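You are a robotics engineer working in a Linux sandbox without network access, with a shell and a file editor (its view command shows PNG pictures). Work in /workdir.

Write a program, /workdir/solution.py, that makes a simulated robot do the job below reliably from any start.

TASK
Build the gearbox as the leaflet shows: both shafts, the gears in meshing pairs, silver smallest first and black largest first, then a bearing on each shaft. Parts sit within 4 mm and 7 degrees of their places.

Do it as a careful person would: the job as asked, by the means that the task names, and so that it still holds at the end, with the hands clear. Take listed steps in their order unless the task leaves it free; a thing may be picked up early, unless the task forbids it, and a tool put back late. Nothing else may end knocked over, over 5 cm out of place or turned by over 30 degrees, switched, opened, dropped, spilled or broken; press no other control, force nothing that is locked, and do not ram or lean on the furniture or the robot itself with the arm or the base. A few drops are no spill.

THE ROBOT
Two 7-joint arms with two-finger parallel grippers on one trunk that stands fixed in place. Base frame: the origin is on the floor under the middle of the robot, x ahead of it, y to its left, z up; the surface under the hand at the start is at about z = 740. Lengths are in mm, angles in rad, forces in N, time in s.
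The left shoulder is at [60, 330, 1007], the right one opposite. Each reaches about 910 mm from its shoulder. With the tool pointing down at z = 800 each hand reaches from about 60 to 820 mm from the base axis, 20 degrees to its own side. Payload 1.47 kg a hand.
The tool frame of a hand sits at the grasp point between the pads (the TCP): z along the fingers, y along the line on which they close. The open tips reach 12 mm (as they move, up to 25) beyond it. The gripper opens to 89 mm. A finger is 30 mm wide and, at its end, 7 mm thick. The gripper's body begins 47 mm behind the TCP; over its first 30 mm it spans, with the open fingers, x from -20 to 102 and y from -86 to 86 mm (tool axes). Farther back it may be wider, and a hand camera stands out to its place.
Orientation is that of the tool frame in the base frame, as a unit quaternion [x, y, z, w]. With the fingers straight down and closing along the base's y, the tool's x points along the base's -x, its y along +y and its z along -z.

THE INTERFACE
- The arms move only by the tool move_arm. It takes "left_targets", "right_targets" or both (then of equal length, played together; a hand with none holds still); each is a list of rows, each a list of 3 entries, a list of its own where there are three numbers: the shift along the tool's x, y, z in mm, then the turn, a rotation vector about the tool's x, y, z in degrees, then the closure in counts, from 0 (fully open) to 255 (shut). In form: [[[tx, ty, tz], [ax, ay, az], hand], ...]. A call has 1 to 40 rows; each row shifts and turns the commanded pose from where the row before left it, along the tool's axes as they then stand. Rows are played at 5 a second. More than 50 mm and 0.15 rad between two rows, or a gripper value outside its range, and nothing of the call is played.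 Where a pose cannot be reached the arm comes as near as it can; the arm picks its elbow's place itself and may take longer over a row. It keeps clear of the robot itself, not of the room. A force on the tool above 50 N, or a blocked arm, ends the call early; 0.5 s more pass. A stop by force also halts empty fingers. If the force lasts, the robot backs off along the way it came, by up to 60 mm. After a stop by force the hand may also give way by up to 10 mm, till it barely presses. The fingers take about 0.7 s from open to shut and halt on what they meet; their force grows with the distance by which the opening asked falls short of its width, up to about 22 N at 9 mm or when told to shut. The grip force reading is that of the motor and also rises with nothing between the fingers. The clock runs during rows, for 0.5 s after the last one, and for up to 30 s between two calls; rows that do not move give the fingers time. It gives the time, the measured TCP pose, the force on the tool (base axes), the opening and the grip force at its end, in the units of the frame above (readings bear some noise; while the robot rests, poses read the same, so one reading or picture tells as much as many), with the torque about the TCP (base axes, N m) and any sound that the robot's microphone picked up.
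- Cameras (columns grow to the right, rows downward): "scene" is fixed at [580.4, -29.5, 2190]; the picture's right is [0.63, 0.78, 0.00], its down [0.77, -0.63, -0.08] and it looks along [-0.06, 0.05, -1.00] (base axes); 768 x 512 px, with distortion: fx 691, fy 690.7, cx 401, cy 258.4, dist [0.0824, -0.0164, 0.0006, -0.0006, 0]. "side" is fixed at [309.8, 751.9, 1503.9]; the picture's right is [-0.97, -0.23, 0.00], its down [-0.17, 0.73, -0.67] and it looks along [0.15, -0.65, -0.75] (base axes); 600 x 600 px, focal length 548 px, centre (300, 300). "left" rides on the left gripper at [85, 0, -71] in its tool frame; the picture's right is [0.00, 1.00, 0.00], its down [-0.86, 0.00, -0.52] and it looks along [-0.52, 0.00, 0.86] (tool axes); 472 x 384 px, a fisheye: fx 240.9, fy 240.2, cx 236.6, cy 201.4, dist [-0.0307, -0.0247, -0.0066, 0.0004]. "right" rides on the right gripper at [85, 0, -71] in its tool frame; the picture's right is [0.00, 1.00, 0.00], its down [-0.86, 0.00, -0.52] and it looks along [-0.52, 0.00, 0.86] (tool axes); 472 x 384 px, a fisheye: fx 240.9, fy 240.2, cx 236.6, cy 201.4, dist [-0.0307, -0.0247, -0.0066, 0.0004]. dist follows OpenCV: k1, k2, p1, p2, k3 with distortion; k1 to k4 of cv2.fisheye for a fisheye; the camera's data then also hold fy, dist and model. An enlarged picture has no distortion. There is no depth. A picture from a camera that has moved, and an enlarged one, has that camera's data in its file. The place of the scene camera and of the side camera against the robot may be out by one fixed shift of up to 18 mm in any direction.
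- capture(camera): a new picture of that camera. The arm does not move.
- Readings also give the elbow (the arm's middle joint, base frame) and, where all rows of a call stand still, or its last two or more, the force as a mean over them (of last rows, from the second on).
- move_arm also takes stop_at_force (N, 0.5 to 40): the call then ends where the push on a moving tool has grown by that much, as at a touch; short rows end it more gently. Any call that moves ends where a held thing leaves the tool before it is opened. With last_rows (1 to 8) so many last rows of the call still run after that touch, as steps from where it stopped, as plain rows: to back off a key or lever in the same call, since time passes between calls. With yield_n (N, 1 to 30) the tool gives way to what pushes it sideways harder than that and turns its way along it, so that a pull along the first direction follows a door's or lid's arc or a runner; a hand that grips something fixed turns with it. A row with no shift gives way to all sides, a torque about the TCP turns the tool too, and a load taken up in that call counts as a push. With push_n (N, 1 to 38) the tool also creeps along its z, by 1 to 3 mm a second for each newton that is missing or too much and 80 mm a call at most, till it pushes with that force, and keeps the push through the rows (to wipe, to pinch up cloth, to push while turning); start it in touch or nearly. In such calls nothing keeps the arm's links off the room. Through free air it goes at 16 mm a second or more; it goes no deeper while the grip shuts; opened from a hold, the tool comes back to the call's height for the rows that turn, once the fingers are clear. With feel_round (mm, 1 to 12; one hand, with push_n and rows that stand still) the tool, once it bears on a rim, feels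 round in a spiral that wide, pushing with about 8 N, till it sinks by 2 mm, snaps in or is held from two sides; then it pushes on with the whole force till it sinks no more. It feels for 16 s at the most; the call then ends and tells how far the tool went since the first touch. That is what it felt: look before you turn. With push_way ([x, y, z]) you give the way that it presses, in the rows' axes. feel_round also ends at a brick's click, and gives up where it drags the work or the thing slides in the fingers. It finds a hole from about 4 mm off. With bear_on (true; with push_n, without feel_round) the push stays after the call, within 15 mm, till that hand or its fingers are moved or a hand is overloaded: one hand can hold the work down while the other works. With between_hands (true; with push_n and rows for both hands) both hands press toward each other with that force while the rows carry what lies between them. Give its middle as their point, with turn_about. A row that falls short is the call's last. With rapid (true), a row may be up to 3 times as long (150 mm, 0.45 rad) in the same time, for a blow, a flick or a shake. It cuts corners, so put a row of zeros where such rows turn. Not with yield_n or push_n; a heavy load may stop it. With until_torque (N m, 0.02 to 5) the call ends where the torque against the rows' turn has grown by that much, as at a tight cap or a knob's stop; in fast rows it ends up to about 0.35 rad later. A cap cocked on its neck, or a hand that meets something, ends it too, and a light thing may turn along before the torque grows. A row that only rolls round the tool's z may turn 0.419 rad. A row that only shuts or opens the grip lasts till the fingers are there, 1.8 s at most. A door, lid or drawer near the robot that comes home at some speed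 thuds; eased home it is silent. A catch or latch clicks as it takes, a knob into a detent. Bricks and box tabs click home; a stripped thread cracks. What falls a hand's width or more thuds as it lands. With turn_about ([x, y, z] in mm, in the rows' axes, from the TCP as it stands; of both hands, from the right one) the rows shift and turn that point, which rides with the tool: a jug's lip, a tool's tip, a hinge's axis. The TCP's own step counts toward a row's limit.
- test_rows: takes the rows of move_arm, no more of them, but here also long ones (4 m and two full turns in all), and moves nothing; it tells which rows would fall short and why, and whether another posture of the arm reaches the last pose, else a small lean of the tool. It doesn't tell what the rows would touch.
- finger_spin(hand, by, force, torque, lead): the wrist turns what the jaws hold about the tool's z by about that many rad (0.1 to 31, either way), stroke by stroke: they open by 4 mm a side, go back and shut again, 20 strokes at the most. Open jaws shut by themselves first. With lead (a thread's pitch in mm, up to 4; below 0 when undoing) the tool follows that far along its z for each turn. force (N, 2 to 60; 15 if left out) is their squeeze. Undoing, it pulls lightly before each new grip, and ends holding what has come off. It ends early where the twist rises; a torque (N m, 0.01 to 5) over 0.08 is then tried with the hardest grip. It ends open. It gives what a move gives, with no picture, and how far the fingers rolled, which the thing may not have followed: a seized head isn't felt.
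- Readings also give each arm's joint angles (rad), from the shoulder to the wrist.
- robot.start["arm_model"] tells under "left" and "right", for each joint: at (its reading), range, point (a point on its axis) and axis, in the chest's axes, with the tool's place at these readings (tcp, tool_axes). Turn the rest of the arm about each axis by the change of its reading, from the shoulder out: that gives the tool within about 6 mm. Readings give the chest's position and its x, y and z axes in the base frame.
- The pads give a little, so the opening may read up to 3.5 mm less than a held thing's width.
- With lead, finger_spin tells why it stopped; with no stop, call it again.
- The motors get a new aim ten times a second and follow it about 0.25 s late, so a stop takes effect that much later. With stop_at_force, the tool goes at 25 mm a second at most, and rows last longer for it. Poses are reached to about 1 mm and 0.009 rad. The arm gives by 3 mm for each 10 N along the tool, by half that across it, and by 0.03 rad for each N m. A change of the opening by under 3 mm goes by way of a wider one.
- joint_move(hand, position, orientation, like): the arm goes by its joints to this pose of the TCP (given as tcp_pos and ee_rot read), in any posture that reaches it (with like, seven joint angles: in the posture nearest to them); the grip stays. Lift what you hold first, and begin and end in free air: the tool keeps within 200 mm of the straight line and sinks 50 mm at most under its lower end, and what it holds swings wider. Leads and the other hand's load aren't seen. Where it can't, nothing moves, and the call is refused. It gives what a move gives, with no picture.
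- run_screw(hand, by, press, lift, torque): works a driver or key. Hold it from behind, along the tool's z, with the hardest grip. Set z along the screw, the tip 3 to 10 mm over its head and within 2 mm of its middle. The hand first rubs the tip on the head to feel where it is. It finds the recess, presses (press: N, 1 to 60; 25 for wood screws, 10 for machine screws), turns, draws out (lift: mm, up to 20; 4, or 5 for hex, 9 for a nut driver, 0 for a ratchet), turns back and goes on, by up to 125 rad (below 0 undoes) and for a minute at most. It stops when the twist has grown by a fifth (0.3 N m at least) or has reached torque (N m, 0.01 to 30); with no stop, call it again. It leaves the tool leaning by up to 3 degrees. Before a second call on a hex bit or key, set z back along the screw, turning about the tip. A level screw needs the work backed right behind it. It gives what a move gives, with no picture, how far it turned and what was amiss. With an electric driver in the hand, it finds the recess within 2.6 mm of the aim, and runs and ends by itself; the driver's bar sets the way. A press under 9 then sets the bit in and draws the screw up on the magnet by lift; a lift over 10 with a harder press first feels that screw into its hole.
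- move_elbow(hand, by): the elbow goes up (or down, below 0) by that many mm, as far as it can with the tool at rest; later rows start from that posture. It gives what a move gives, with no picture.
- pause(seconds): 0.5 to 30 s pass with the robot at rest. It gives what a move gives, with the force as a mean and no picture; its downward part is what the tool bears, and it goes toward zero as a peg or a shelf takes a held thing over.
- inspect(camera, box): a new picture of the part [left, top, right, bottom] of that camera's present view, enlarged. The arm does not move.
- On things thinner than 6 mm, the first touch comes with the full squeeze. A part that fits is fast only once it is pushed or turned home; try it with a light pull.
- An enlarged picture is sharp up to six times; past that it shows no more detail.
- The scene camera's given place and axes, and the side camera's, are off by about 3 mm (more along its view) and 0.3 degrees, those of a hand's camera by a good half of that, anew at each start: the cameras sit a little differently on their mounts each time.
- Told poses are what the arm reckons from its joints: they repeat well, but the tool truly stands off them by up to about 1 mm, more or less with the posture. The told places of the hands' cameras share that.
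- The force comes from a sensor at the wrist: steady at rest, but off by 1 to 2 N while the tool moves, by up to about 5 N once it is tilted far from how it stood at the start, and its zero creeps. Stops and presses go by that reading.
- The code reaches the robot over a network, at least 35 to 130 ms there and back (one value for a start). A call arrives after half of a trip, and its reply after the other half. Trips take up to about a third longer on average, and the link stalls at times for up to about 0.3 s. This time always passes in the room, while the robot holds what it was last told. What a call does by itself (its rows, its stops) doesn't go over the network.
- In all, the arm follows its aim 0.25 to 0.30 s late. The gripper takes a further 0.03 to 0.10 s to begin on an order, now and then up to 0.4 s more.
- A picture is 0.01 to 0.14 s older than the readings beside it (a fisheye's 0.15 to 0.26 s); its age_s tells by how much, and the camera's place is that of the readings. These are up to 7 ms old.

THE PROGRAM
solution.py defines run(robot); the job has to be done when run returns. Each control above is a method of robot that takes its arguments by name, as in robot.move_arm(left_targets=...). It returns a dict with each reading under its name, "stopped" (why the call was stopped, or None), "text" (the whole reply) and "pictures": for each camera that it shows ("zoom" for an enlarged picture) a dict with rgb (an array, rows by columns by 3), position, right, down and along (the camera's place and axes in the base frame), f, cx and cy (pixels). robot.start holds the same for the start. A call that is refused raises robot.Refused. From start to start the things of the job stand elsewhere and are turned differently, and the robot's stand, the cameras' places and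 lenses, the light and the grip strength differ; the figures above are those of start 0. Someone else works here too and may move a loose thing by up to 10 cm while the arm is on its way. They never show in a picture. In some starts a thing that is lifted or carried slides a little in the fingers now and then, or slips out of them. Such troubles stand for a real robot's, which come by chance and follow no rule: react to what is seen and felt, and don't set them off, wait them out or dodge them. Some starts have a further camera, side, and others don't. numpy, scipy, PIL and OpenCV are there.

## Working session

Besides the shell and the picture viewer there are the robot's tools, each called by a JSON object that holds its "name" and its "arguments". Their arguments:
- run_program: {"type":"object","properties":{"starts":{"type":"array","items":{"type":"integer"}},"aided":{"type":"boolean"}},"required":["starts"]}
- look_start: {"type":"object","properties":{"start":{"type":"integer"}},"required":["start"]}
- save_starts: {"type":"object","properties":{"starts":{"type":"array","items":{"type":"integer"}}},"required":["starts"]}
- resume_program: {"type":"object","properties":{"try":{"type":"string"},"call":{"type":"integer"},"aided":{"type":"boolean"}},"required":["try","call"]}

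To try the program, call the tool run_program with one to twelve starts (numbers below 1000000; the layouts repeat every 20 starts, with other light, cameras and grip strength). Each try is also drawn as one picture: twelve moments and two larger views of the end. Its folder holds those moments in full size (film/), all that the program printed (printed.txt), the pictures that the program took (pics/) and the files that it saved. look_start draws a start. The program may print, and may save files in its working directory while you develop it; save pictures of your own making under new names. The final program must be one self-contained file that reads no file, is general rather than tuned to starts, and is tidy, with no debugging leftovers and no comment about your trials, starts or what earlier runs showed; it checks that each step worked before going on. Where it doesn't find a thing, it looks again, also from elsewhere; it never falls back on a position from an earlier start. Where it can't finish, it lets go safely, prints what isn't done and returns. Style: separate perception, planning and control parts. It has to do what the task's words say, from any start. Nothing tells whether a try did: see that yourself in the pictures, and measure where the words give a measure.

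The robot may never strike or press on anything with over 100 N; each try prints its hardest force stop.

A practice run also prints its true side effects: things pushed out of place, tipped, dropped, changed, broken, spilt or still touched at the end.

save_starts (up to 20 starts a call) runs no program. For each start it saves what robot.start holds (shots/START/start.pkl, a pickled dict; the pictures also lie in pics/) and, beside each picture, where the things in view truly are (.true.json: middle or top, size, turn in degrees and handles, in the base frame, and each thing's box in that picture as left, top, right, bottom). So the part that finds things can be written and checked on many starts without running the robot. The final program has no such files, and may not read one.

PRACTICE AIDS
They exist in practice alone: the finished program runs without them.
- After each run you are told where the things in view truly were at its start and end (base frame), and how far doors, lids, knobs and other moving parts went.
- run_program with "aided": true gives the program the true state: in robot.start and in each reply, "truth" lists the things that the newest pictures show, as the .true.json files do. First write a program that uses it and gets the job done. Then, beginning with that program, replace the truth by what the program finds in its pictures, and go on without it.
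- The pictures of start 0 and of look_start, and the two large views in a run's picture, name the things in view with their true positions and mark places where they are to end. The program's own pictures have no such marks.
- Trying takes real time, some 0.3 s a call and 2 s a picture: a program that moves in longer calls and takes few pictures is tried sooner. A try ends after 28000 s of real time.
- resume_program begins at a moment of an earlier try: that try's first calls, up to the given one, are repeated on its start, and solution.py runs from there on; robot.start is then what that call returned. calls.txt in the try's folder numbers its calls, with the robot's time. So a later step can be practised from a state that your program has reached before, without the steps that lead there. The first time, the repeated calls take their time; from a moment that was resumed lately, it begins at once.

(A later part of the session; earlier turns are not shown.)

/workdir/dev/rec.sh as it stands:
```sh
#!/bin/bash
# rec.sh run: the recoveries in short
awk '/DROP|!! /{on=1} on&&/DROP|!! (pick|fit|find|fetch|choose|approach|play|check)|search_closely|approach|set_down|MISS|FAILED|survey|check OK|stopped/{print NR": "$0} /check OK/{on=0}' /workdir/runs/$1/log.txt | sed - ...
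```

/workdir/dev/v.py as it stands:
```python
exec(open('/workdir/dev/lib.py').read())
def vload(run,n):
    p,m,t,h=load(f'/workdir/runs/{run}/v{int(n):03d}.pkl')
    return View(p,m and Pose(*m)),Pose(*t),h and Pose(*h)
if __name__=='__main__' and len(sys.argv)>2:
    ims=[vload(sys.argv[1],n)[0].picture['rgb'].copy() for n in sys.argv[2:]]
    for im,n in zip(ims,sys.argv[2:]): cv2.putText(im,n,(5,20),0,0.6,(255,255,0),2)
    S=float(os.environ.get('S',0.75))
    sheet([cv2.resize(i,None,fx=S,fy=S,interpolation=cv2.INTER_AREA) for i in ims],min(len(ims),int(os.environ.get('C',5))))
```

{"name": "run_program", "arguments": {"starts": [17,19,1,4,10,13,15,8], "aided": true}}

```text
start 17: the program ran to its end; ended at 1586 s after 853 calls; force stops 0; side effects: none; picture: runs/026_start17/film.png
truly, at the start (base frame, mm): crankcase half middle [464.0, 33.0, 768.0], turned -90.0 degrees; main shaft middle [528.0, 337.0, 805.0], turned -90.0 degrees; smallest silver gear middle [424.0, 433.0, 747.0], turned 152.0 degrees; small silver gear middle [431.0, 304.0, 756.0], turned -109.0 degrees; large silver gear middle [475.0, 211.0, 756.0], turned 94.0 degrees; largest silver gear middle [316.0, 335.0, 756.0], turned -105.0 degrees; ball bearing middle [573.0, 49.0, 745.0], turned 2.0 degrees; lay shaft middle [528.0, -257.0, 800.0], turned -90.0 degrees; largest black gear middle [328.0, 99.0, 747.0], turned -48.0 degrees; large black gear middle [443.0, -234.0, 756.0], turned -107.0 degrees; small black gear middle [400.0, -352.0, 747.0], turned 149.0 degrees; smallest black gear middle [519.0, -338.0, 747.0], turned -156.0 degrees; ball bearing middle [598.0, -168.0, 745.0], turned -105.0 degrees; main shaft board middle [440.0, 295.0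, 755.0], turned -90.0 degrees; lay shaft board middle [440.0, -215.0, 755.0], turned -90.0 degrees; oily cotton waste middle [717.0, -234.0, 756.0]
truly, at the end (base frame, mm): crankcase half middle [464.0, 33.0, 768.0], turned -90.0 degrees; main shaft middle [464.0, 10.0, 810.0], turned -89.0 degrees; smallest silver gear middle [464.0, 11.0, 786.0], turned 135.0 degrees; small silver gear middle [464.0, 11.0, 800.0], turned -20.0 degrees; large silver gear middle [464.0, 11.0, 814.0], turned 136.0 degrees; largest silver gear middle [430.0, 7.0, 792.0], turned 136.0 degrees; ball bearing middle [573.0, 49.0, 745.0], turned 2.0 degrees; lay shaft middle [464.0, -29.0, 805.0], turned -88.0 degrees; largest black gear middle [464.0, -30.0, 786.0], turned -132.0 degrees; large black gear middle [464.0, -30.0, 800.0], turned -145.0 degrees; small black gear middle [464.0, -30.0, 814.0], turned 151.0 degrees; smallest black gear middle [519.0, -338.0, 747.0], turned -156.0 degrees; ball bearing middle [598.0, -168.0, 745.0], turned -105.0 degrees; fallen leaf middle [305.0, 542.0, 742.0], turned -125.0 degrees; fallen leaf middle [370.0, 630.0, 742.0], turned 153.0 degrees
truly, parts that move: choke knob slides from 0 (shut) to 13 (open) mm: 0 at the start, 0 to 0 on the way, 0 at the end
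small silver gear on the main seat: the fingers closed to 0 mm, not on the small silver gear
large silver gear on the main seat: the large silver gear slipped out of the fingers
largest silver gear on the main seat: the largest silver gear slipped out of the fingers
largest silver gear on the main seat: the fingers have no room at the largest silver gear
largest silver gear on the main seat: the fingers have no room at the largest silver gear
largest silver gear on the main seat: the fingers have no room at the largest silver gear
largest silver gear on the main seat: the fingers have no room at the largest silver gear
largest silver gear on the main seat: the fingers have no room at the largest silver gear
Stopped: the largest silver gear is nowhere to be found where the fingers can take it
Not done: largest silver gear on the main seat, smallest black gear on the lay seat, ball bearing on the main seat, ball bearing on the lay seat

start 19: the program ran to its end; ended at 817 s after 471 calls; force stops 0; side effects: none; picture: runs/026_start19/film.png
truly, at the start (base frame, mm): crankcase half middle [460.0, -60.0, 768.0], turned -90.0 degrees; main shaft middle [528.0, 237.0, 805.0], turned -90.0 degrees; smallest silver gear middle [330.0, 130.0, 756.0], turned 165.0 degrees; small silver gear middle [360.0, 272.0, 756.0], turned -146.0 degrees; large silver gear middle [385.0, 102.0, 753.0], turned -8.0 degrees; largest silver gear middle [312.0, 54.0, 747.0], turned 116.0 degrees; ball bearing middle [609.0, 165.0, 745.0], turned 75.0 degrees; lay shaft middle [528.0, -357.0, 800.0], turned -90.0 degrees; largest black gear middle [449.0, -471.0, 747.0], turned 145.0 degrees; large black gear middle [322.0, -267.0, 756.0], turned -40.0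 degrees; small black gear middle [307.0, -94.0, 747.0], turned -18.0 degrees; smallest black gear middle [347.0, -376.0, 756.0], turned 46.0 degrees; ball bearing middle [573.0, -281.0, 753.0], turned 33.0 degrees; lay shaft board middle [440.0, -315.0, 755.0], turned -90.0 degrees; main shaft board middle [440.0, 195.0, 755.0], turned -90.0 degrees; gearbox leaflet middle [745.0, 92.0, 873.0], turned -90.0 degrees
truly, at the end (base frame, mm): crankcase half middle [460.0, -60.0, 768.0], turned -90.0 degrees; main shaft middle [460.0, -82.0, 810.0], turned -46.0 degrees; smallest silver gear middle [460.0, -82.0, 786.0], turned -106.0 degrees; small silver gear middle [460.0, -82.0, 800.0], turned -155.0 degrees; large silver gear middle [460.0, -82.0, 814.0], turned 2.0 degrees; largest silver gear middle [460.0, -82.0, 828.0], turned 178.0 degrees; ball bearing middle [460.0, -82.0, 840.0], turned 13.0 degrees; lay shaft middle [460.0, -122.0, 805.0], turned -87.0 degrees; largest black gear middle [460.0, -122.0, 786.0], turned -175.0 degrees; large black gear middle [460.0, -122.0, 800.0], turned -26.0 degrees; small black gear middle [460.0, -122.0, 814.0], turned -51.0 degrees; smallest black gear middle [460.0, -122.0, 828.0], turned -128.0 degrees; ball bearing middle [460.0, -122.0, 840.0], turned -52.0 degrees; fallen leaf middle [370.0, 530.0, 742.0], turned 153.0 degrees; fallen leaf middle [305.0, 442.0, 742.0], turned -125.0 degrees
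truly, parts that move: choke knob slides from 0 (shut) to 13 (open) mm: 0 at the start, 0 to 0 on the way, 0 at the end
main shaft on the main seat: the main shaft slipped out of the fingers
largest silver gear on the main seat: the largest silver gear slipped out of the fingers
The gearbox is built.

start 1: the program ran to its end; ended at 781 s after 448 calls; force stops 0; side effects: none; picture: runs/026_start1/film.png
truly, at the start (base frame, mm): crankcase half middle [432.0, -43.0, 768.0], turned -86.0 degrees; main shaft middle [528.0, 237.0, 805.0], turned -90.0 degrees; smallest silver gear middle [271.0, 223.0, 747.0], turned 78.0 degrees; small silver gear middle [409.0, 163.0, 756.0], turned 55.0 degrees; large silver gear middle [287.0, -10.0, 747.0], turned -88.0 degrees; largest silver gear middle [471.0, 343.0, 747.0], turned -111.0 degrees; ball bearing middle [602.0, 302.0, 745.0], turned 65.0 degrees; lay shaft middle [542.0, -347.0, 800.0], turned -92.0 degrees; largest black gear middle [463.0, -336.0, 756.0], turned -150.0 degrees; large black gear middle [305.0, -115.0, 747.0], turned 90.0 degrees; small black gear middle [334.0, -356.0, 756.0], turned -34.0 degrees; smallest black gear middle [419.0, -439.0, 747.0], turned 60.0 degrees; ball bearing middle [676.0, -265.0, 745.0], turned 119.0 degrees; main shaft board middle [440.0, 195.0, 755.0], turned -90.0 degrees; pebble middle [562.0, 347.0, 742.0], turned -40.0 degrees; sweet wrapper middle [583.0, 359.0, 740.0], its own corners [[561.0, 356.0, 740.0], [599.0, 345.0, 740.0], [605.0, 362.0, 740.0], [567.0, 374.0, 740.0]], 100% lying open
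truly, at the end (base frame, mm): crankcase half middle [432.0, -43.0, 768.0], turned -86.0 degrees; main shaft middle [434.0, -65.0, 810.0], turned 11.0 degrees; smallest silver gear middle [433.0, -65.0, 786.0], turned 158.0 degrees; small silver gear middle [433.0, -65.0, 800.0], turned 65.0 degrees; large silver gear middle [433.0, -65.0, 814.0], turned -142.0 degrees; largest silver gear middle [433.0, -65.0, 828.0], turned -122.0 degrees; ball bearing middle [433.0, -65.0, 840.0], turned 16.0 degrees; lay shaft middle [437.0, -105.0, 805.0], turned -89.0 degrees; largest black gear middle [437.0, -105.0, 786.0], turned 171.0 degrees; large black gear middle [437.0, -105.0, 800.0], turned -13.0 degrees; small black gear middle [437.0, -105.0, 814.0], turned 137.0 degrees; smallest black gear middle [437.0, -105.0, 828.0], turned 70.0 degrees; ball bearing middle [437.0, -105.0, 840.0], turned 91.0 degrees; fallen leaf middle [370.0, 530.0, 742.0], turned 153.0 degrees; fallen leaf middle [305.0, 442.0, 742.0], turned -125.0 degrees
truly, parts that move: choke knob slides from 0 (shut) to 13 (open) mm: 0 at the start, 0 to 0 on the way, 0 at the end
main shaft on the main seat: the main shaft slipped out of the fingers
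small silver gear on the main seat: the fingers closed to 0 mm, not on the small silver gear
large black gear on the lay seat: the large black gear slipped out of the fingers
small black gear on the lay seat: the small black gear slipped out of the fingers
The gearbox is built.

start 4: the program ran to its end; ended at 690 s after 452 calls; force stops 0; side effects: none; picture: runs/026_start4/film.png
truly, at the start (base frame, mm): crankcase half middle [463.0, -21.0, 768.0], turned -89.0 degrees; main shaft middle [528.0, 311.0, 805.0], turned -77.0 degrees; smallest silver gear middle [325.0, -14.0, 747.0], turned -132.0 degrees; small silver gear middle [469.0, 233.0, 756.0], turned -165.0 degrees; large silver gear middle [340.0, 73.0, 747.0], turned -26.0 degrees; largest silver gear middle [341.0, 303.0, 756.0], turned -21.0 degrees; ball bearing middle [597.0, -61.0, 745.0], turned -59.0 degrees; lay shaft middle [528.0, -307.0, 800.0], turned -90.0 degrees; largest black gear middle [320.0, -92.0, 747.0], turned -157.0 degrees; large black gear middle [301.0, -211.0, 753.0], turned 31.0 degrees; small black gear middle [427.0, -203.0, 756.0], turned 46.0 degrees; smallest black gear middle [336.0, -325.0, 756.0], turned -74.0 degrees; ball bearing middle [681.0, -133.0, 745.0], turned -165.0 degrees; lay shaft board middle [440.0, -265.0, 755.0], turned -90.0 degrees; main shaft board middle [452.0, 250.0, 755.0], turned -77.0 degrees; oily cotton waste middle [717.0, -284.0, 756.0]
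truly, at the end (base frame, mm): crankcase half middle [463.0, -21.0, 768.0], turned -89.0 degrees; main shaft middle [463.0, -42.0, 810.0], turned -9.0 degrees; smallest silver gear middle [152.0, 109.0, 53.0], turned 37.0 degrees; small silver gear middle [469.0, 233.0, 756.0], turned -165.0 degrees; large silver gear middle [340.0, 73.0, 747.0], turned -26.0 degrees; largest silver gear middle [341.0, 303.0, 756.0], turned -21.0 degrees; ball bearing middle [597.0, -61.0, 745.0], turned -59.0 degrees; lay shaft middle [464.0, -82.0, 805.0], turned -175.0 degrees; largest black gear middle [320.0, -92.0, 747.0], turned -157.0 degrees; large black gear middle [301.0, -211.0, 753.0], turned 32.0 degrees; small black gear middle [427.0, -203.0, 756.0], turned 46.0 degrees; smallest black gear middle [336.0, -325.0, 756.0], turned -74.0 degrees; ball bearing middle [681.0, -133.0, 745.0], turned -165.0 degrees; fallen leaf middle [305.0, 492.0, 742.0], turned -125.0 degrees; fallen leaf middle [370.0, 580.0, 742.0], turned 153.0 degrees
truly, parts that move: choke knob slides from 0 (shut) to 13 (open) mm: 0 at the start, 0 to 0 on the way, 0 at the end; idle screw turns from 0 (shut) to 540 (open) degrees: 180 at the start, 180 to 180 on the way, 180 at the end
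smallest silver gear on the main seat: the smallest silver gear slipped out of the fingers
Stopped: the smallest silver gear is nowhere to be found where the fingers can take it
Not done: smallest silver gear on the main seat, largest black gear on the lay seat, small silver gear on the main seat, large black gear on the lay seat, large silver gear on the main seat, small black gear on the lay seat, largest silver gear on the main seat, smallest black gear on the lay seat, ball bearing on the main seat, ball bearing on the lay seat

start 10: the program ran to its end; ended at 1691 s after 702 calls; force stops 0; side effects: none; picture: runs/026_start10/film.png
truly, at the start (base frame, mm): crankcase half middle [362.0, -87.0, 768.0], turned 33.0 degrees; main shaft middle [478.0, 187.0, 805.0], turned -90.0 degrees; smallest silver gear middle [326.0, 216.0, 756.0], turned 41.0 degrees; small silver gear middle [235.0, 129.0, 747.0], turned -11.0 degrees; large silver gear middle [446.0, 245.0, 750.0], turned -153.0 degrees; largest silver gear middle [469.0, 109.0, 756.0], turned -82.0 degrees; ball bearing middle [549.0, 15.0, 745.0], turned -127.0 degrees; lay shaft middle [478.0, -407.0, 800.0], turned -90.0 degrees; largest black gear middle [306.0, -391.0, 756.0], turned 76.0 degrees; large black gear middle [325.0, -542.0, 747.0], turned 109.0 degrees; small black gear middle [400.0, -270.0, 753.0], turned 129.0 degrees; smallest black gear middle [310.0, -309.0, 756.0], turned 43.0 degrees; ball bearing middle [562.0, -275.0, 745.0], turned -40.0 degrees; gearbox leaflet middle [693.0, 26.0, 873.0], turned -90.0 degrees; main shaft board middle [390.0, 145.0, 755.0], turned -90.0 degrees; lay shaft board middle [390.0, -365.0, 755.0], turned -90.0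 degrees
truly, at the end (base frame, mm): crankcase half middle [362.0, -87.0, 768.0], turned 33.0 degrees; main shaft middle [381.0, -75.0, 810.0], turned -64.0 degrees; smallest silver gear middle [326.0, 216.0, 756.0], turned 41.0 degrees; small silver gear middle [235.0, 129.0, 747.0], turned -11.0 degrees; large silver gear middle [446.0, 245.0, 750.0], turned -153.0 degrees; largest silver gear middle [469.0, 109.0, 756.0], turned -81.0 degrees; ball bearing middle [549.0, 15.0, 745.0], turned -127.0 degrees; lay shaft middle [369.0, -65.0, 793.0], turned 114.0 degrees; largest black gear middle [306.0, -391.0, 756.0], turned 76.0 degrees; large black gear middle [325.0, -542.0, 747.0], turned 109.0 degrees; small black gear middle [399.0, -270.0, 753.0], turned 132.0 degrees; smallest black gear middle [310.0, -309.0, 756.0], turned 43.0 degrees; ball bearing middle [562.0, -275.0, 745.0], turned -40.0 degrees; fallen leaf middle [320.0, 480.0, 742.0], turned 153.0 degrees; fallen leaf middle [255.0, 392.0, 742.0], turned -125.0 degrees; lay shaft board middle [390.0, -365.0, 755.0], turned -90.0 degrees
truly, parts that move: choke knob slides from 0 (shut) to 13 (open) mm: 0 at the start, 0 to 0 on the way, 0 at the end; idle screw turns from 0 (shut) to 540 (open) degrees: 180 at the start, 180 to 180 on the way, 180 at the end; throttle lever turns from 0 (shut) to 75 (open) degrees: -0 at the start, -0 to -0 on the way, -0 at the end
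main shaft on the main seat: the main shaft slipped out of the fingers
lay shaft on the lay seat: the lay shaft slipped out of the fingers
lay shaft on the lay seat: the fingers have no room at the lay shaft
lay shaft on the lay seat: the fingers have no room at the lay shaft
lay shaft on the lay seat: the fingers have no room at the lay shaft
lay shaft on the lay seat: the fingers have no room at the lay shaft
lay shaft on the lay seat: the fingers have no room at the lay shaft
Stopped: the lay shaft is nowhere to be found where the fingers can take it
Not done: lay shaft on the lay seat, smallest silver gear on the main seat, largest black gear on the lay seat, small silver gear on the main seat, large black gear on the lay seat, large silver gear on the main seat, small black gear on the lay seat, largest silver gear on the main seat, smallest black gear on the lay seat, ball bearing on the main seat, ball bearing on the lay seat

start 13: the program ran to its end; ended at 861 s after 502 calls; force stops 0; side effects: none; picture: runs/026_start13/film.png
truly, at the start (base frame, mm): crankcase half middle [559.0, -18.0, 768.0], turned 93.0 degrees; main shaft middle [628.0, 287.0, 805.0], turned -90.0 degrees; smallest silver gear middle [525.0, 170.0, 756.0], turned 18.0 degrees; small silver gear middle [383.0, 270.0, 747.0], turned 32.0 degrees; large silver gear middle [438.0, -25.0, 747.0], turned -10.0 degrees; largest silver gear middle [531.0, 287.0, 756.0], turned -109.0 degrees; ball bearing middle [670.0, 164.0, 752.0], turned 55.0 degrees; lay shaft middle [645.0, -319.0, 800.0], turned -91.0 degrees; largest black gear middle [433.0, -100.0, 747.0], turned -103.0 degrees; large black gear middle [564.0, -229.0, 756.0], turned -68.0 degrees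; small black gear middle [542.0, -436.0, 747.0], turned -93.0 degrees; smallest black gear middle [422.0, -378.0, 747.0], turned 53.0 degrees; ball bearing middle [704.0, -144.0, 745.0], turned 101.0 degrees; main shaft board middle [540.0, 245.0, 755.0], turned -90.0 degrees; lay shaft board middle [558.0, -275.0, 755.0], turned -91.0 degrees; fallen leaf middle [405.0, 492.0, 742.0], turned -125.0 degrees
truly, at the end (base frame, mm): crankcase half middle [559.0, -18.0, 768.0], turned 93.0 degrees; main shaft middle [558.0, 4.0, 810.0], turned 180.0 degrees; smallest silver gear middle [558.0, 4.0, 786.0], turned 27.0 degrees; small silver gear middle [558.0, 4.0, 800.0], turned 115.0 degrees; large silver gear middle [558.0, 4.0, 814.0], turned -96.0 degrees; largest silver gear middle [558.0, 4.0, 828.0], turned 119.0 degrees; ball bearing middle [558.0, 4.0, 840.0], turned 147.0 degrees; lay shaft middle [556.0, 44.0, 805.0], turned 161.0 degrees; largest black gear middle [555.0, 44.0, 786.0], turned -49.0 degrees; large black gear middle [556.0, 44.0, 800.0], turned -34.0 degrees; small black gear middle [556.0, 45.0, 814.0], turned 92.0 degrees; smallest black gear middle [555.0, 44.0, 828.0], turned 71.0 degrees; ball bearing middle [556.0, 44.0, 840.0], turned 94.0 degrees; fallen leaf middle [405.0, 492.0, 742.0], turned -125.0 degrees; fallen leaf middle [470.0, 580.0, 742.0], turned 153.0 degrees
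truly, parts that move: choke knob slides from 0 (shut) to 13 (open) mm: 0 at the start, 0 to 0 on the way, 0 at the end
lay shaft on the lay seat: the lay shaft slipped out of the fingers
small silver gear on the main seat: the small silver gear slipped out of the fingers
small silver gear on the main seat: the small silver gear has to be laid down and gripped anew
large black gear on the lay seat: the large black gear slipped out of the fingers
The gearbox is built.

start 15: the program ran to its end; ended at 1184 s after 676 calls; force stops 0; side effects: none; picture: runs/026_start15/film.png
truly, at the start (base frame, mm): crankcase half middle [422.0, -58.0, 768.0], turned 122.0 degrees; main shaft middle [478.0, 237.0, 805.0], turned -90.0 degrees; smallest silver gear middle [365.0, 348.0, 747.0], turned 120.0 degrees; small silver gear middle [421.0, 266.0, 756.0], turned -86.0 degrees; large silver gear middle [233.0, 97.0, 747.0], turned -42.0 degrees; largest silver gear middle [311.0, 227.0, 756.0], turned 70.0 degrees; ball bearing middle [550.0, 183.0, 745.0], turned 87.0 degrees; lay shaft middle [478.0, -357.0, 800.0], turned -90.0 degrees; largest black gear middle [312.0, -482.0, 747.0], turned -58.0 degrees; large black gear middle [250.0, -84.0, 747.0], turned -177.0 degrees; small black gear middle [324.0, -243.0, 756.0], turned -81.0 degrees; smallest black gear middle [430.0, -431.0, 747.0], turned -137.0 degrees; ball bearing middle [491.0, -243.0, 754.0], turned -24.0 degrees; lay shaft board middle [390.0, -315.0, 755.0], turned -90.0 degrees; main shaft board middle [390.0, 195.0, 755.0], turned -90.0 degrees; oily cotton waste middle [667.0, -334.0, 756.0]
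truly, at the end (base frame, mm): crankcase half middle [422.0, -58.0, 768.0], turned 122.0 degrees; main shaft middle [410.0, -40.0, 810.0], turned -151.0 degrees; smallest silver gear middle [410.0, -40.0, 786.0], turned 126.0 degrees; small silver gear middle [410.0, -39.0, 800.0], turned 145.0 degrees; large silver gear middle [410.0, -40.0, 814.0], turned -94.0 degrees; largest silver gear middle [410.0, -40.0, 828.0], turned 52.0 degrees; ball bearing middle [410.0, -39.0, 840.0], turned -166.0 degrees; lay shaft middle [389.0, -6.0, 805.0], turned -46.0 degrees; largest black gear middle [389.0, -6.0, 786.0], turned 67.0 degrees; large black gear middle [388.0, -6.0, 800.0], turned -65.0 degrees; small black gear middle [388.0, -6.0, 814.0], turned -42.0 degrees; smallest black gear middle [389.0, -6.0, 828.0], turned -101.0 degrees; ball bearing middle [388.0, -6.0, 840.0], turned 13.0 degrees; fallen leaf middle [320.0, 530.0, 742.0], turned 153.0 degrees; fallen leaf middle [255.0, 442.0, 742.0], turned -125.0 degrees
truly, parts that move: choke knob slides from 0 (shut) to 13 (open) mm: 0 at the start, 0 to 0 on the way, 0 at the end
lay shaft on the lay seat: the lay shaft slipped out of the fingers
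largest black gear on the lay seat: the largest black gear slipped out of the fingers
small silver gear on the main seat: the small silver gear slipped out of the fingers
small silver gear on the main seat: the small silver gear has to be laid down and gripped anew
The gearbox is built.

start 8: the program ran to its end; ended at 1280 s after 766 calls; force stops 0; side effects: none; picture: runs/026_start8/film.png
truly, at the start (base frame, mm): crankcase half middle [436.0, -174.0, 768.0], turned -100.0 degrees; main shaft middle [528.0, 137.0, 805.0], turned -90.0 degrees; smallest silver gear middle [293.0, -20.0, 747.0], turned -29.0 degrees; small silver gear middle [419.0, 2.0, 753.0], turned -115.0 degrees; large silver gear middle [339.0, 266.0, 747.0], turned 90.0 degrees; largest silver gear middle [498.0, 13.0, 756.0], turned -156.0 degrees; ball bearing middle [566.0, 5.0, 751.0], turned 145.0 degrees; lay shaft middle [528.0, -457.0, 800.0], turned -90.0 degrees; largest black gear middle [417.0, -596.0, 747.0], turned 56.0 degrees; large black gear middle [385.0, -491.0, 756.0], turned 52.0 degrees; small black gear middle [473.0, -467.0, 756.0], turned 93.0 degrees; smallest black gear middle [305.0, -541.0, 747.0], turned -158.0 degrees; ball bearing middle [581.0, -497.0, 750.0], turned -20.0 degrees; main shaft board middle [440.0, 95.0, 755.0], turned -90.0 degrees; lay shaft board middle [440.0, -415.0, 755.0], turned -90.0 degrees; gearbox leaflet middle [752.0, -32.0, 873.0], turned -85.0 degrees
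truly, at the end (base frame, mm): crankcase half middle [436.0, -174.0, 768.0], turned -100.0 degrees; main shaft middle [432.0, -196.0, 810.0], turned -31.0 degrees; smallest silver gear middle [432.0, -196.0, 786.0], turned -86.0 degrees; small silver gear middle [432.0, -195.0, 800.0], turned -111.0 degrees; large silver gear middle [432.0, -195.0, 814.0], turned 32.0 degrees; largest silver gear middle [432.0, -196.0, 828.0], turned 47.0 degrees; ball bearing middle [432.0, -195.0, 840.0], turned 128.0 degrees; lay shaft middle [425.0, -235.0, 805.0], turned 141.0 degrees; largest black gear middle [425.0, -235.0, 786.0], turned 107.0 degrees; large black gear middle [425.0, -235.0, 800.0], turned -130.0 degrees; small black gear middle [425.0, -235.0, 814.0], turned 140.0 degrees; smallest black gear middle [425.0, -235.0, 828.0], turned 11.0 degrees; ball bearing middle [449.0, -262.0, 791.0], turned -156.0 degrees; fallen leaf middle [370.0, 430.0, 742.0], turned 153.0 degrees; fallen leaf middle [305.0, 342.0, 742.0], turned -125.0 degrees; lay shaft board middle [440.0, -415.0, 755.0], turned -90.0 degrees
truly, parts that move: choke knob slides from 0 (shut) to 13 (open) mm: 0 at the start, 0 to 0 on the way, 0 at the end
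lay shaft on the lay seat: the lay shaft slipped out of the fingers
lay shaft on the lay seat: the lay shaft does not sit in its place
largest black gear on the lay seat: the largest black gear slipped out of the fingers
largest silver gear on the main seat: the largest silver gear slipped out of the fingers
ball bearing on the lay seat: the ball bearing slipped out of the fingers
Stopped: the ball bearing is nowhere to be found where the fingers can take it
Not done: ball bearing on the lay seat
```

```bash
cd /workdir && for s in 17 10 8 4; do echo == $s; W=260 dev/rec.sh 026_start$s | tail -22 | grep -v "!! approach" | head -14; done
```

```text
== 17
548: search_closely TRUTH [([430.0, 7.0, 792.0], 148, 136.0)]
589: search_closely largest silver gear at [452. -35. 759.] -> <largest silver gear [430.96 6.33 792.03] tilt 31.8 yaw 116.4 sc 0.58> 2nd [466.1 -5.59 781.46] tilt 6.1 yaw -94.7 sc 0.00
590: search_closely TRUTH [([430.0, 7.0, 792.0], 148, 136.0)]
599: search_closely largest silver gear at [ 526. -256. 759.] -> None 2nd [ 527. -257.46 764.05] tilt 6.8 yaw 151.5 sc 0.00
600: search_closely TRUTH [([430.0, 7.0, 792.0], 148, 136.0)]
612: search_closely largest silver gear at [533. 343. 759.] -> None 2nd [527.9 335.7 763.95] tilt 6.4 yaw 48.9 sc 0.00
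613: search_closely TRUTH [([430.0, 7.0, 792.0], 148, 136.0)]
626: search_closely largest silver gear at [ 160. -387. 759.] -> None 2nd [ 129.8 -322.88 772.8 ] tilt 80.3 yaw -63.6 sc 0.00
627: search_closely TRUTH [([430.0, 7.0, 792.0], 148, 136.0)]
639: search_closely largest silver gear at [473. 205. 759.] -> None 2nd [458.09 148.02 767.63] tilt 55.6 yaw -62.8 sc 0.00
640: search_closely TRUTH [([430.0, 7.0, 792.0], 148, 136.0)]
651: search_closely largest silver gear at [160. 401. 759.] -> None 2nd [ 92.68 387.11 765.59] tilt 77.7 yaw -8.8 sc 0.00
652: search_closely TRUTH [([430.0, 7.0, 792.0], 148, 136.0)]
661: search_closely largest silver gear at [311. 336. 759.] -> None 2nd [268.28 313.49 749.35] tilt 50.2 yaw 31.2 sc 0.00
== 10
379: search_closely lay shaft at [399. -62. 759.] -> <lay shaft [395.97 -57.02 785.76] tilt 75.4 yaw 80.7 sc 0.42> 2nd [418.9 -54.31 771.45] tilt 33.8 yaw -62.9 sc 0.25
380: search_closely TRUTH [([369.0, -65.0, 793.0], 75, 114.0)]
389: search_closely lay shaft at [350. -77. 759.] -> <lay shaft [395.95 -56.98 785.71] tilt 75.2 yaw 55.0 sc 0.51> 2nd [414.24 -50.33 772.85] tilt 45.5 yaw -50.9 sc 0.23
390: search_closely TRUTH [([369.0, -65.0, 793.0], 75, 114.0)]
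399: search_closely lay shaft at [192. 375. 759.] -> None 2nd [114.12 335.35 746.56] tilt 47.0 yaw 97.1 sc 0.12
400: search_closely TRUTH [([369.0, -65.0, 793.0], 75, 114.0)]
409: search_closely lay shaft at [189. 283. 759.] -> None 2nd [113.98 326.86 743.16] tilt 49.3 yaw 63.0 sc 0.11
410: search_closely TRUTH [([369.0, -65.0, 793.0], 75, 114.0)]
424: search_closely lay shaft at [190. 578. 759.] -> None 2nd [197.97 552.12 730.63] tilt 68.1 yaw -32.1 sc 0.10
425: search_closely TRUTH [([369.0, -65.0, 793.0], 75, 114.0)]
436: search_closely lay shaft at [ 478. -412. 759.] -> None 2nd [ 464.33 -413.75 714.82] tilt 15.6 yaw 142.8 sc 0.14
437: search_closely TRUTH [([369.0, -65.0, 793.0], 75, 114.0)]
448: search_closely lay shaft at [479. 187. 759.] -> None 2nd [476.49 117.5 752.32] tilt 52.0 yaw 16.9 sc 0.23
449: search_closely TRUTH [([369.0, -65.0, 793.0], 75, 114.0)]
== 8
548: survey case <[ 431.94 -196.26 776. ] tilt 0.0 yaw -100.4> leaflet <[656.94 -45.45 740. ] tilt 0.0 yaw 5.5> shift [ 7.09 14. 6.62]
587: search_closely ball bearing at [ 413. -242. 759.] -> None 2nd [ 431.16 -213.79 805.87] tilt 8.4 yaw -119.9 sc 0.00
588: search_closely TRUTH [([432.0, -195.0, 840.0], 0, 128.0), ([449.0, -262.0, 791.0], 90, -156.0)]
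598: search_closely ball bearing at [504. 2. 759.] -> None 2nd [526.9 13.87 757.62] tilt 81.4 yaw 24.1 sc 0.00
599: search_closely TRUTH [([432.0, -195.0, 840.0], 0, 128.0), ([449.0, -262.0, 791.0], 90, -156.0)]
608: search_closely ball bearing at [420. 2. 759.] -> None 2nd [382.13 15.12 733.62] tilt 38.7 yaw -88.4 sc 0.00
609: search_closely TRUTH [([432.0, -195.0, 840.0], 0, 128.0), ([449.0, -262.0, 791.0], 90, -156.0)]
619: search_closely ball bearing at [ 531. -455. 759.] -> None 2nd [ 529.79 -458.76 766.07] tilt 24.9 yaw -19.8 sc 0.00
620: search_closely TRUTH [([432.0, -195.0, 840.0], 0, 128.0), ([449.0, -262.0, 791.0], 90, -156.0)]
630: search_closely ball bearing at [555. 3. 759.] -> None 2nd [544.69 -13.42 786.7 ] tilt 34.4 yaw -98.5 sc 0.00
631: search_closely TRUTH [([432.0, -195.0, 840.0], 0, 128.0), ([449.0, -262.0, 791.0], 90, -156.0)]
643: search_closely ball bearing at [534. 143. 759.] -> None 2nd [528.29 139.1 765.59] tilt 27.0 yaw 64.1 sc 0.00
644: search_closely TRUTH [([432.0, -195.0, 840.0], 0, 128.0), ([449.0, -262.0, 791.0], 90, -156.0)]
655: search_closely ball bearing at [ 192. -681. 759.] -> None 2nd [ 243.69 -697.04 754.39] tilt 79.9 yaw 121.0 sc 0.00
== 4
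100: DROP smallest silver gear lift row 0 of 4 <[326.57 -12.69 797.03] tilt 0.0 yaw -97.7>
101: !! play Lost('the smallest silver gear slipped out of the fingers')
102: !! pick Lost('the smallest silver gear slipped out of the fingers')
124: search_closely smallest silver gear at [326.57 -12.69 747. ] -> None 2nd [277.05 -13.68 752.78] tilt 25.4 yaw 1.3 sc 0.00
125: search_closely TRUTH [([152.0, 109.0, 53.0], 0, 37.0)]
130: survey case <[465.46 -41.94 776. ] tilt 0.0 yaw -88.8> leaflet <[657.57 143.19 740. ] tilt 0.0 yaw -3.5> shift [-9.71 -9.37 -0.38]
181: search_closely smallest silver gear at [466. -84. 759.] -> None 2nd [495.73 -74.69 833.25] tilt 71.5 yaw -143.8 sc 0.00
182: search_closely TRUTH [([152.0, 109.0, 53.0], 0, 37.0)]
191: search_closely smallest silver gear at [ 527. -305. 759.] -> None 2nd [ 551.78 -319.61 732.22] tilt 68.1 yaw -56.2 sc 0.00
192: search_closely TRUTH [([152.0, 109.0, 53.0], 0, 37.0)]
205: search_closely smallest silver gear at [532. 316. 759.] -> None 2nd [512.03 315.11 750.98] tilt 79.2 yaw 113.4 sc 0.00
206: search_closely TRUTH [([152.0, 109.0, 53.0], 0, 37.0)]
215: search_closely smallest silver gear at [209. 105. 759.] -> None 2nd [242.68 84.7 720.22] tilt 85.4 yaw -125.9 sc 0.00
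216: search_closely TRUTH [([152.0, 109.0, 53.0], 0, 37.0)]
```

```bash
cd /workdir && for s in 17 10 8; do echo == $s; awk '/DROP/{l=NR} {a[NR]=$0} END{for(i=l;i<l+75;i++) print i": "a[i]}' runs/026_start$s/log.txt | grep "DROP\|look_at\|search_closely\|find \|find_case" | sed -e 's/  */ /g' | cut -c1-330 | head -32; done
```

```text
== 17
369: DROP largest silver gear aside row 0 of 1 <[451.55 -5.1 905.1 ] tilt 0.1 yaw 89.7>
375: find_case_again <[464.49 9.87 776. ] tilt 0.0 yaw -90.0>
376: look_at v075
380: look_at v076
385: look_at v077
386: look_at v078
387: look_at v079
388: look_at v080
391: look_at v081
394: look_at v082
396: look_at v083
398: look_at v084
400: look_at v085
401: search_closely largest silver gear at [430.28 6.01 792.36] -> <largest silver gear [431.28 6.55 792.03] tilt 31.9 yaw 119.3 sc 0.50> of [<largest silver gear [431.28 6.55 792.03] tilt 31.9 yaw 119.3 sc 0.50>, <largest silver gear [458.29 65.16 798.49] tilt 6.3 yaw -100.5 sc 0.00>, <largest silver gear [465.23 -29.97 825.83]
402: search_closely TRUTH [([430.0, 7.0, 792.0], 148, 136.0)]
404: find <largest silver gear [431.28 6.55 792.03] tilt 31.9 yaw 119.3 sc 0.50>
408: look_at v086
411: look_at v087
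413: look_at v088
415: look_at v089
417: look_at v090
418: search_closely largest silver gear at [430.5 5.97 792.34] -> <largest silver gear [431.3 6.28 791.91] tilt 31.8 yaw 115.0 sc 0.50> of [<largest silver gear [431.3 6.28 791.91] tilt 31.8 yaw 115.0 sc 0.50>, <largest silver gear [458.35 66.6 796.84] tilt 7.6 yaw -103.7 sc 0.00>, <largest silver gear [465.16 -30.35 825.49] til
419: search_closely TRUTH [([430.0, 7.0, 792.0], 148, 136.0)]
421: find <largest silver gear [431.3 6.28 791.91] tilt 31.8 yaw 115.0 sc 0.50>
425: look_at v091
428: look_at v092
430: look_at v093
432: look_at v094
434: look_at v095
435: search_closely largest silver gear at [430.21 6.07 792.34] -> <largest silver gear [430.21 6.33 791.76] tilt 32.4 yaw -124.3 sc 0.57> of [<largest silver gear [430.21 6.33 791.76] tilt 32.4 yaw -124.3 sc 0.57>, <largest silver gear [458.7 66.93 797.12] tilt 7.5 yaw -103.5 sc 0.00>, <largest silver gear [465.19 -30.06 825.4 
436: search_closely TRUTH [([430.0, 7.0, 792.0], 148, 136.0)]
438: find <largest silver gear [430.21 6.33 791.76] tilt 32.4 yaw -124.3 sc 0.57>
== 10
187: DROP lay shaft aside row 0 of 1 <[410.61 -47.04 905.1 ] tilt 0.9 yaw 43.3>
193: find_case_again <[381.13 -75.22 776. ] tilt 0.0 yaw 32.5>
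194: look_at v043
198: look_at v044
203: look_at v045
204: look_at v046
205: look_at v047
206: look_at v048
209: look_at v049
211: look_at v050
213: look_at v051
215: look_at v052
216: search_closely lay shaft at [398. -64.46 791. ] -> <lay shaft [396.15 -57.13 785.46] tilt 75.0 yaw 82.8 sc 0.50> of [<lay shaft [396.15 -57.13 785.46] tilt 75.0 yaw 82.8 sc 0.50>, <lay shaft [414.54 -48.97 772.42] tilt 49.3 yaw 9.7 sc 0.26>, <lay shaft [406.69 -48.88 787.45] tilt 46.0 yaw -23.2 sc 0.21>]
217: search_closely TRUTH [([369.0, -65.0, 793.0], 75, 114.0)]
218: find <lay shaft [396.15 -57.13 785.46] tilt 75.0 yaw 82.8 sc 0.50>
222: look_at v053
227: look_at v054
228: look_at v055
229: look_at v056
230: look_at v057
233: look_at v058
235: look_at v059
237: look_at v060
239: look_at v061
240: search_closely lay shaft at [398. -64.46 791. ] -> <lay shaft [396.1 -57.22 785.58] tilt 75.2 yaw 35.0 sc 0.50> of [<lay shaft [396.1 -57.22 785.58] tilt 75.2 yaw 35.0 sc 0.50>, <lay shaft [417.01 -51.65 774.76] tilt 42.7 yaw 39.5 sc 0.24>, <lay shaft [417.46 -52.43 773.85] tilt 34.5 yaw -7.7 sc 0.23>]
241: search_closely TRUTH [([369.0, -65.0, 793.0], 75, 114.0)]
242: find <lay shaft [396.1 -57.22 785.58] tilt 75.2 yaw 35.0 sc 0.50>
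246: look_at v062
249: look_at v063
251: look_at v064
253: look_at v065
255: look_at v066
== 8
502: DROP ball bearing travel row 14 of 19 <[ 424.55 -234.75 905. ] tilt 0.3 yaw -93.3>
508: find_case_again <[ 431.94 -196.26 776. ] tilt 0.0 yaw -100.4>
509: look_at v099
513: look_at v100
518: look_at v101
519: look_at v102
520: look_at v103
521: look_at v104
524: look_at v105
526: look_at v106
528: look_at v107
530: look_at v108
531: search_closely ball bearing at [ 428.32 -215.93 791. ] -> None of [<ball bearing [ 431.98 -196.04 838.17] tilt 35.5 yaw 178.5 sc 0.00>, <ball bearing [ 450.44 -263.93 793.06] tilt 85.6 yaw 43.4 sc 0.00>, <ball bearing [ 430.49 -235.01 762.86] tilt 89.5 yaw 11.2 sc 0.00>]
532: search_closely TRUTH [([432.0, -195.0, 840.0], 0, 128.0), ([449.0, -262.0, 791.0], 90, -156.0)]
534: look_at v109
536: look_at v110
538: look_at v111
540: look_at v112
541: search_closely ball bearing at [ 447.78 -110.11 791. ] -> None of [<ball bearing [ 473.02 -116.35 819.1 ] tilt 28.2 yaw -34.6 sc 0.00>, <ball bearing [ 447. -109.01 773.18] tilt 15.4 yaw -28.5 sc 0.00>, <ball bearing [460.57 -75.31 793.37] tilt 64.6 yaw -60.3 sc 0.00>]
542: search_closely TRUTH [([432.0, -195.0, 840.0], 0, 128.0), ([449.0, -262.0, 791.0], 90, -156.0)]
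551: look_at v113
557: look_at v114
562: look_at v115
568: look_at v116
574: look_at v117
```

```bash
cd /workdir && C=4 S=0.68 python3 dev/v.py 026_start17 82 83 84 85 && cp /tmp/m.png /tmp/a.png; C=4 S=0.68 python3 dev/v.py 026_start10 49 50 51 52 && cp /tmp/m.png /tmp/b.png; C=4 S=0.68 python3 dev/v.py 026_start8 105 106 107 108 && python3 -c "
from PIL import Image; import numpy as np
Image.fromarray(np.vstack([np.array(Image.open(f)) for f in ('/tmp/a.png','/tmp/b.png','/tmp/m.png')])).save('/tmp/m.png')"; grep "search_closely ball" runs/026_start8/log.txt | sed -e 's/  */ /g' | cut -c1-330 | grep "791. \]"
```

```text
 search_closely ball bearing at [ 428.32 -215.93 791. ] -> None of [<ball bearing [ 431.98 -196.04 838.17] tilt 35.5 yaw 178.5 sc 0.00>, <ball bearing [ 450.44 -263.93 793.06] tilt 85.6 yaw 43.4 sc 0.00>, <ball bearing [ 430.49 -235.01 762.86] tilt 89.5 yaw 11.2 sc 0.00>]
 search_closely ball bearing at [ 447.78 -110.11 791. ] -> None of [<ball bearing [ 473.02 -116.35 819.1 ] tilt 28.2 yaw -34.6 sc 0.00>, <ball bearing [ 447. -109.01 773.18] tilt 15.4 yaw -28.5 sc 0.00>, <ball bearing [460.57 -75.31 793.37] tilt 64.6 yaw -60.3 sc 0.00>]
 search_closely ball bearing at [ 428.32 -215.93 791. ] -> None of [<ball bearing [ 439.89 -198.31 838.15] tilt 75.5 yaw -31.1 sc 0.00>, <ball bearing [ 455.15 -258. 795.31] tilt 89.0 yaw -131.1 sc 0.00>, <ball bearing [ 476.35 -211.16 789.73] tilt 41.8 yaw -69.0 sc 0.00>]
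 search_closely ball bearing at [ 447.78 -110.11 791. ] -> None of [<ball bearing [ 440. -137.05 827.25] tilt 58.7 yaw 98.5 sc 0.00>, <ball bearing [445.21 -98.23 835.43] tilt 26.0 yaw -100.5 sc 0.00>, <ball bearing [ 444.61 -170.82 791.32] tilt 51.9 yaw 31.4 sc 0.00>]
```

View /tmp/m.png

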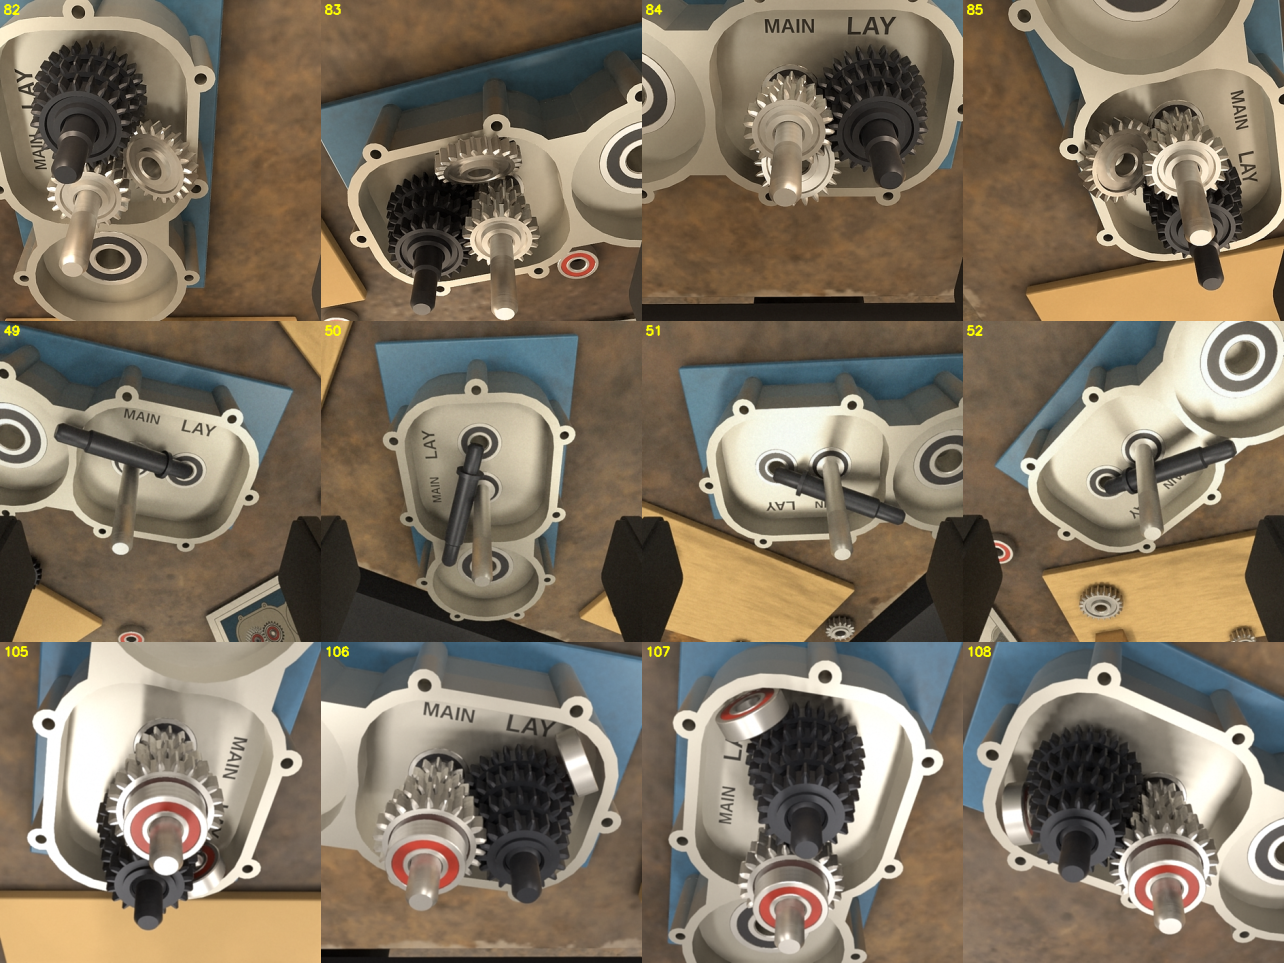

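```bash
cd /workdir && grep -n "look_at\|search_closely ball" runs/026_start8/log.txt | awk -F: '$1>650' | sed -e 's/  */ /g' | cut -c1-110 | grep -B9 "at \[ 428.32" ; cat src/b_view.py
```

```text
666: search_closely ball bearing at [ 387. -498. 759.] -> None of [<ball bearing [ 386.93 -495.46 720.66] tilt
670: look_at v150
672: look_at v151
674: look_at v152
676: look_at v153
678: look_at v154
680: look_at v155
682: look_at v156
684: look_at v157
685: search_closely ball bearing at [ 428.32 -215.93 791. ] -> None of [<ball bearing [ 439.89 -198.31 838.15]


# =============================================================================
# Perception
# =============================================================================

class View:
    """A picture with its camera. `mount` corrects the camera's told pose."""

    def __init__(self, picture, mount=None):
        self.picture = picture
        told = Pose(np.array(picture["position"], float),
                    np.column_stack([picture["right"], picture["down"], picture["along"]]))
        self.camera = told * mount if mount else told
        self.rgb = np.ascontiguousarray(picture["rgb"], np.uint8)
        self.size = np.array(self.rgb.shape[1::-1])
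        self.focal = np.array([picture["f"], picture.get("fy", picture["f"])])
        self.centre = np.array([picture["cx"], picture["cy"]]) - 0.5
        self.fields = {}

    @cached_property
    def tones(self):
        return np.log(self.rgb + np.float32(25.0))

    @cached_property
    def light(self):
        return cv2.GaussianBlur((self.rgb / np.float32(255.0)) ** 2.2, (0, 0), 0.7)

    def project(self, points, camera=None):
        x, y, z = np.moveaxis((camera or self.camera).local(points), -1, 0)
        model, k = self.picture.get("model"), self.picture.get("dist")
        if model == "fisheye":
            radius = np.hypot(x, y) + 1e-9
            angle = np.minimum(np.arctan2(radius, z), 1.4)
            scale = angle * np.polyval([k[3], k[2], k[1], k[0], 1.0], angle ** 2) / radius
            x, y = x * scale, y * scale
        else:
            x, y = x / np.maximum(z, 1e-3), y / np.maximum(z, 1e-3)
            if k is not None:
                square = np.minimum(x * x + y * y, 1.5)
                scale = np.polyval([k[4], k[1], k[0], 1.0], square)
                x, y = (x * scale + 2 * k[2] * x * y + k[3] * (square + 2 * x * x),
                        y * scale + 2 * k[3] * x * y + k[2] * (square + 2 * y * y))
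        return np.stack([x, y], -1) * self.focal + self.centre

    def inside(self, pixels, margin=2.0):
        return np.all((pixels >= margin) & (pixels <= self.size - 1 - margin), axis=-1)

    def scale_at(self, point):
        """Pixels to the mm, across the line of sight."""
        across = unit(np.cross(point - self.camera.place, self.camera.axes[:, 1]))
        return float(np.linalg.norm(self.project(point + across) - self.project(point)))

    def slide(self, point, z):
        """The point at height z that is seen in the same direction."""
        ray = point - self.camera.place
        return self.camera.place + ray * (z - self.camera.place[2]) / ray[2]

    def edge_field(self, blur):
        blur = max(0.75, round(blur * 4) / 4)
        if blur not in self.fields:
            self.fields[blur] = edge_field(self.tones, blur)
        return self.fields[blur]


def gradients(tones, blur):
    smooth = cv2.GaussianBlur(tones, (0, 0), blur)
    return [cv2.Sobel(smooth, cv2.CV_32F, dx, 1 - dx, scale=blur / 8) for dx in (1, 0)]


def edge_field(tones, blur):
    """Twice the direction of the gradient, as a complex number: of length 1 on a clear edge, else near 0."""
    right, down = gradients(tones, blur)
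    energy = (right ** 2 + down ** 2).sum(-1)
    return ((right + 1j * down) ** 2).sum(-1) / (energy + 4.0 * np.median(energy[::4, ::4]) + 3e-4)


def sample(image, pixels):
    """The image's values at an array of pixel positions of any shape."""
    flat = pixels.reshape(-1, 2).astype(np.float32)
    padded = np.resize(flat, (-(-len(flat) // 1024), 1024, 2))
    values = cv2.remap(image, padded, None, cv2.INTER_LINEAR, borderMode=cv2.BORDER_REPLICATE)
    return values.reshape((-1,) + image.shape[2:])[:len(flat)].reshape(pixels.shape[:-1] + image.shape[2:])


def project_edges(view, edges, pose):
    """The pixels of edge samples, and the normals of the edges in the picture."""
    pixels = view.project(pose.apply(edges[:, :3]))
    along = unit(view.project(pose.apply(edges[:, :3] + 0.05 * edges[:, 3:])) - pixels + 1e-9)
    return pixels, along[:, ::-1] * [-1.0, 1.0]


def match_edges(view, edges, poses, blur, span=0.0):
    """Slides the edge samples, at each pose, up to span mm about in the picture.

    Returns for each pose how well they then lie on the picture's edges (1 at best), and the shifted pose.
    """
    scale = view.scale_at(poses[0].place)
    field = np.pad(view.edge_field(blur * scale), 1)
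    stride = max(1, int(1.3 * blur * scale))
    steps = stride * np.arange(-round(span * scale / stride), round(span * scale / stride) + 1)
    shifts = np.stack(np.meshgrid(steps, steps), -1).reshape(-1, 2)
    results = []
    for pose in poses:
        pixels, normals = project_edges(view, edges, pose)
        cells = np.clip(np.rint(pixels).astype(int) + 1 + shifts[:, None], 0, view.size + 1)
        scores = (field[cells[..., 1], cells[..., 0]] @ (normals @ [1, -1j]) ** 2).real / len(edges)
        results.append((float(scores.max()), shifts[scores.argmax()], pose))
    across = np.linalg.pinv((view.project(poses[0].place + np.eye(3)) - view.project(poses[0].place)).T)
    return [(score, Pose(pose.place + across @ shift, pose.axes)) for score, shift, pose in results]


def best_of(results):
    return max(results, key=lambda result: result[0])


def nearest_edges(view, pixels, normals, reach):
    """For each pixel, how far along its normal the best edge lies, and a weight for it."""
    steps = np.arange(-reach - 1.0, reach + 1.01, 0.5)
    profile = sample(view.light, pixels[:, None] + steps[:, None] * normals[:, None])
    level = profile.mean((1, 2)) + 0.01
    slope = np.linalg.norm(profile[:, 2:] - profile[:, :-2], axis=-1) / level[:, None]
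    left, middle, right = slope[:, :-2], slope[:, 1:-1], slope[:, 2:]
    steps = steps[2:-2]
    peaks = np.where((middle >= left) & (middle > right), middle / (middle + 0.5), 0.0)
    rows = np.arange(len(pixels))
    best = np.argmax(peaks * np.exp(-0.7 * (steps / reach) ** 2), axis=1)
    left, middle, right = left[rows, best], middle[rows, best], right[rows, best]
    between = np.clip(0.5 * (left - right) / np.minimum(left - 2 * middle + right, -1e-6), -0.5, 0.5)
    weights = np.clip(peaks[rows, best] * 4.0 - 0.3, 0.0, 1.0) * view.inside(pixels, reach + 2)
    return steps[best] + 0.5 * between, weights


def fit_edges(sights, state, spread, reaches):
    """Finds the parameters that lay the edge samples on the pictures' edges.

    sights: pairs of a view and its edge samples. state(parameters, view) gives the thing's pose and
    the camera's. spread: how far each parameter may plausibly be from zero. reaches: how far, in
    pixels, the edges are sought in each round. Returns the parameters and the share of samples that fit.
    """
    spread = np.asarray(spread, float)
    values = np.zeros(len(spread))

    def pixels_at(parameters):
        parts = []
        for view, edges in sights:
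            pose, camera = state(parameters, view)
            parts.append(view.project(pose.apply(edges[:, :3]), camera))
        return np.vstack(parts)

    share = 0.0
    for reach in reaches:
        pixels, normals, offsets, weights = pixels_at(values), [], [], []
        for (view, edges), own in zip(sights, np.split(pixels, np.cumsum([len(e) for _, e in sights]))):
            normals.append(project_edges(view, edges, state(values, view)[0])[1])
            offset, weight = nearest_edges(view, own, normals[-1], reach)
            offsets.append(offset)
            weights.append(weight)
        normals, offsets, weights = np.vstack(normals), np.hstack(offsets), np.hstack(weights)
        jacobian = np.column_stack([np.sum((pixels_at(values + step) - pixels) * normals, 1) / 1e-3
                                    for step in np.diag(spread * 1e-3)])
        step, trust = np.zeros(len(spread)), weights
        for _ in range(5):
            step = np.linalg.solve((jacobian.T * trust) @ jacobian + 3.0 * np.eye(len(spread)),
                                   (jacobian.T * trust) @ offsets - 3.0 * values / spread)
            misses = offsets - jacobian @ step
            trust = weights / (1.0 + (misses / (0.25 * reach)) ** 2) ** 2
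        values = values + step * spread
        share = float(np.mean(weights * (np.abs(misses) < 0.8)))
    return values, share


def refine(sights, pose, spread, reaches=(4, 3, 2, 2, 1.5), frame=np.eye(3)):
    """Fits a pose; spread gives the freedom of its shift along, and its turn about, the frame's axes."""
    def state(values, view):
        return pose.moved(frame @ values[:3], frame @ values[3:]), None

    values, share = fit_edges(sights, state, np.maximum(spread, 1e-6), reaches)
    return state(values, None)[0], share
```

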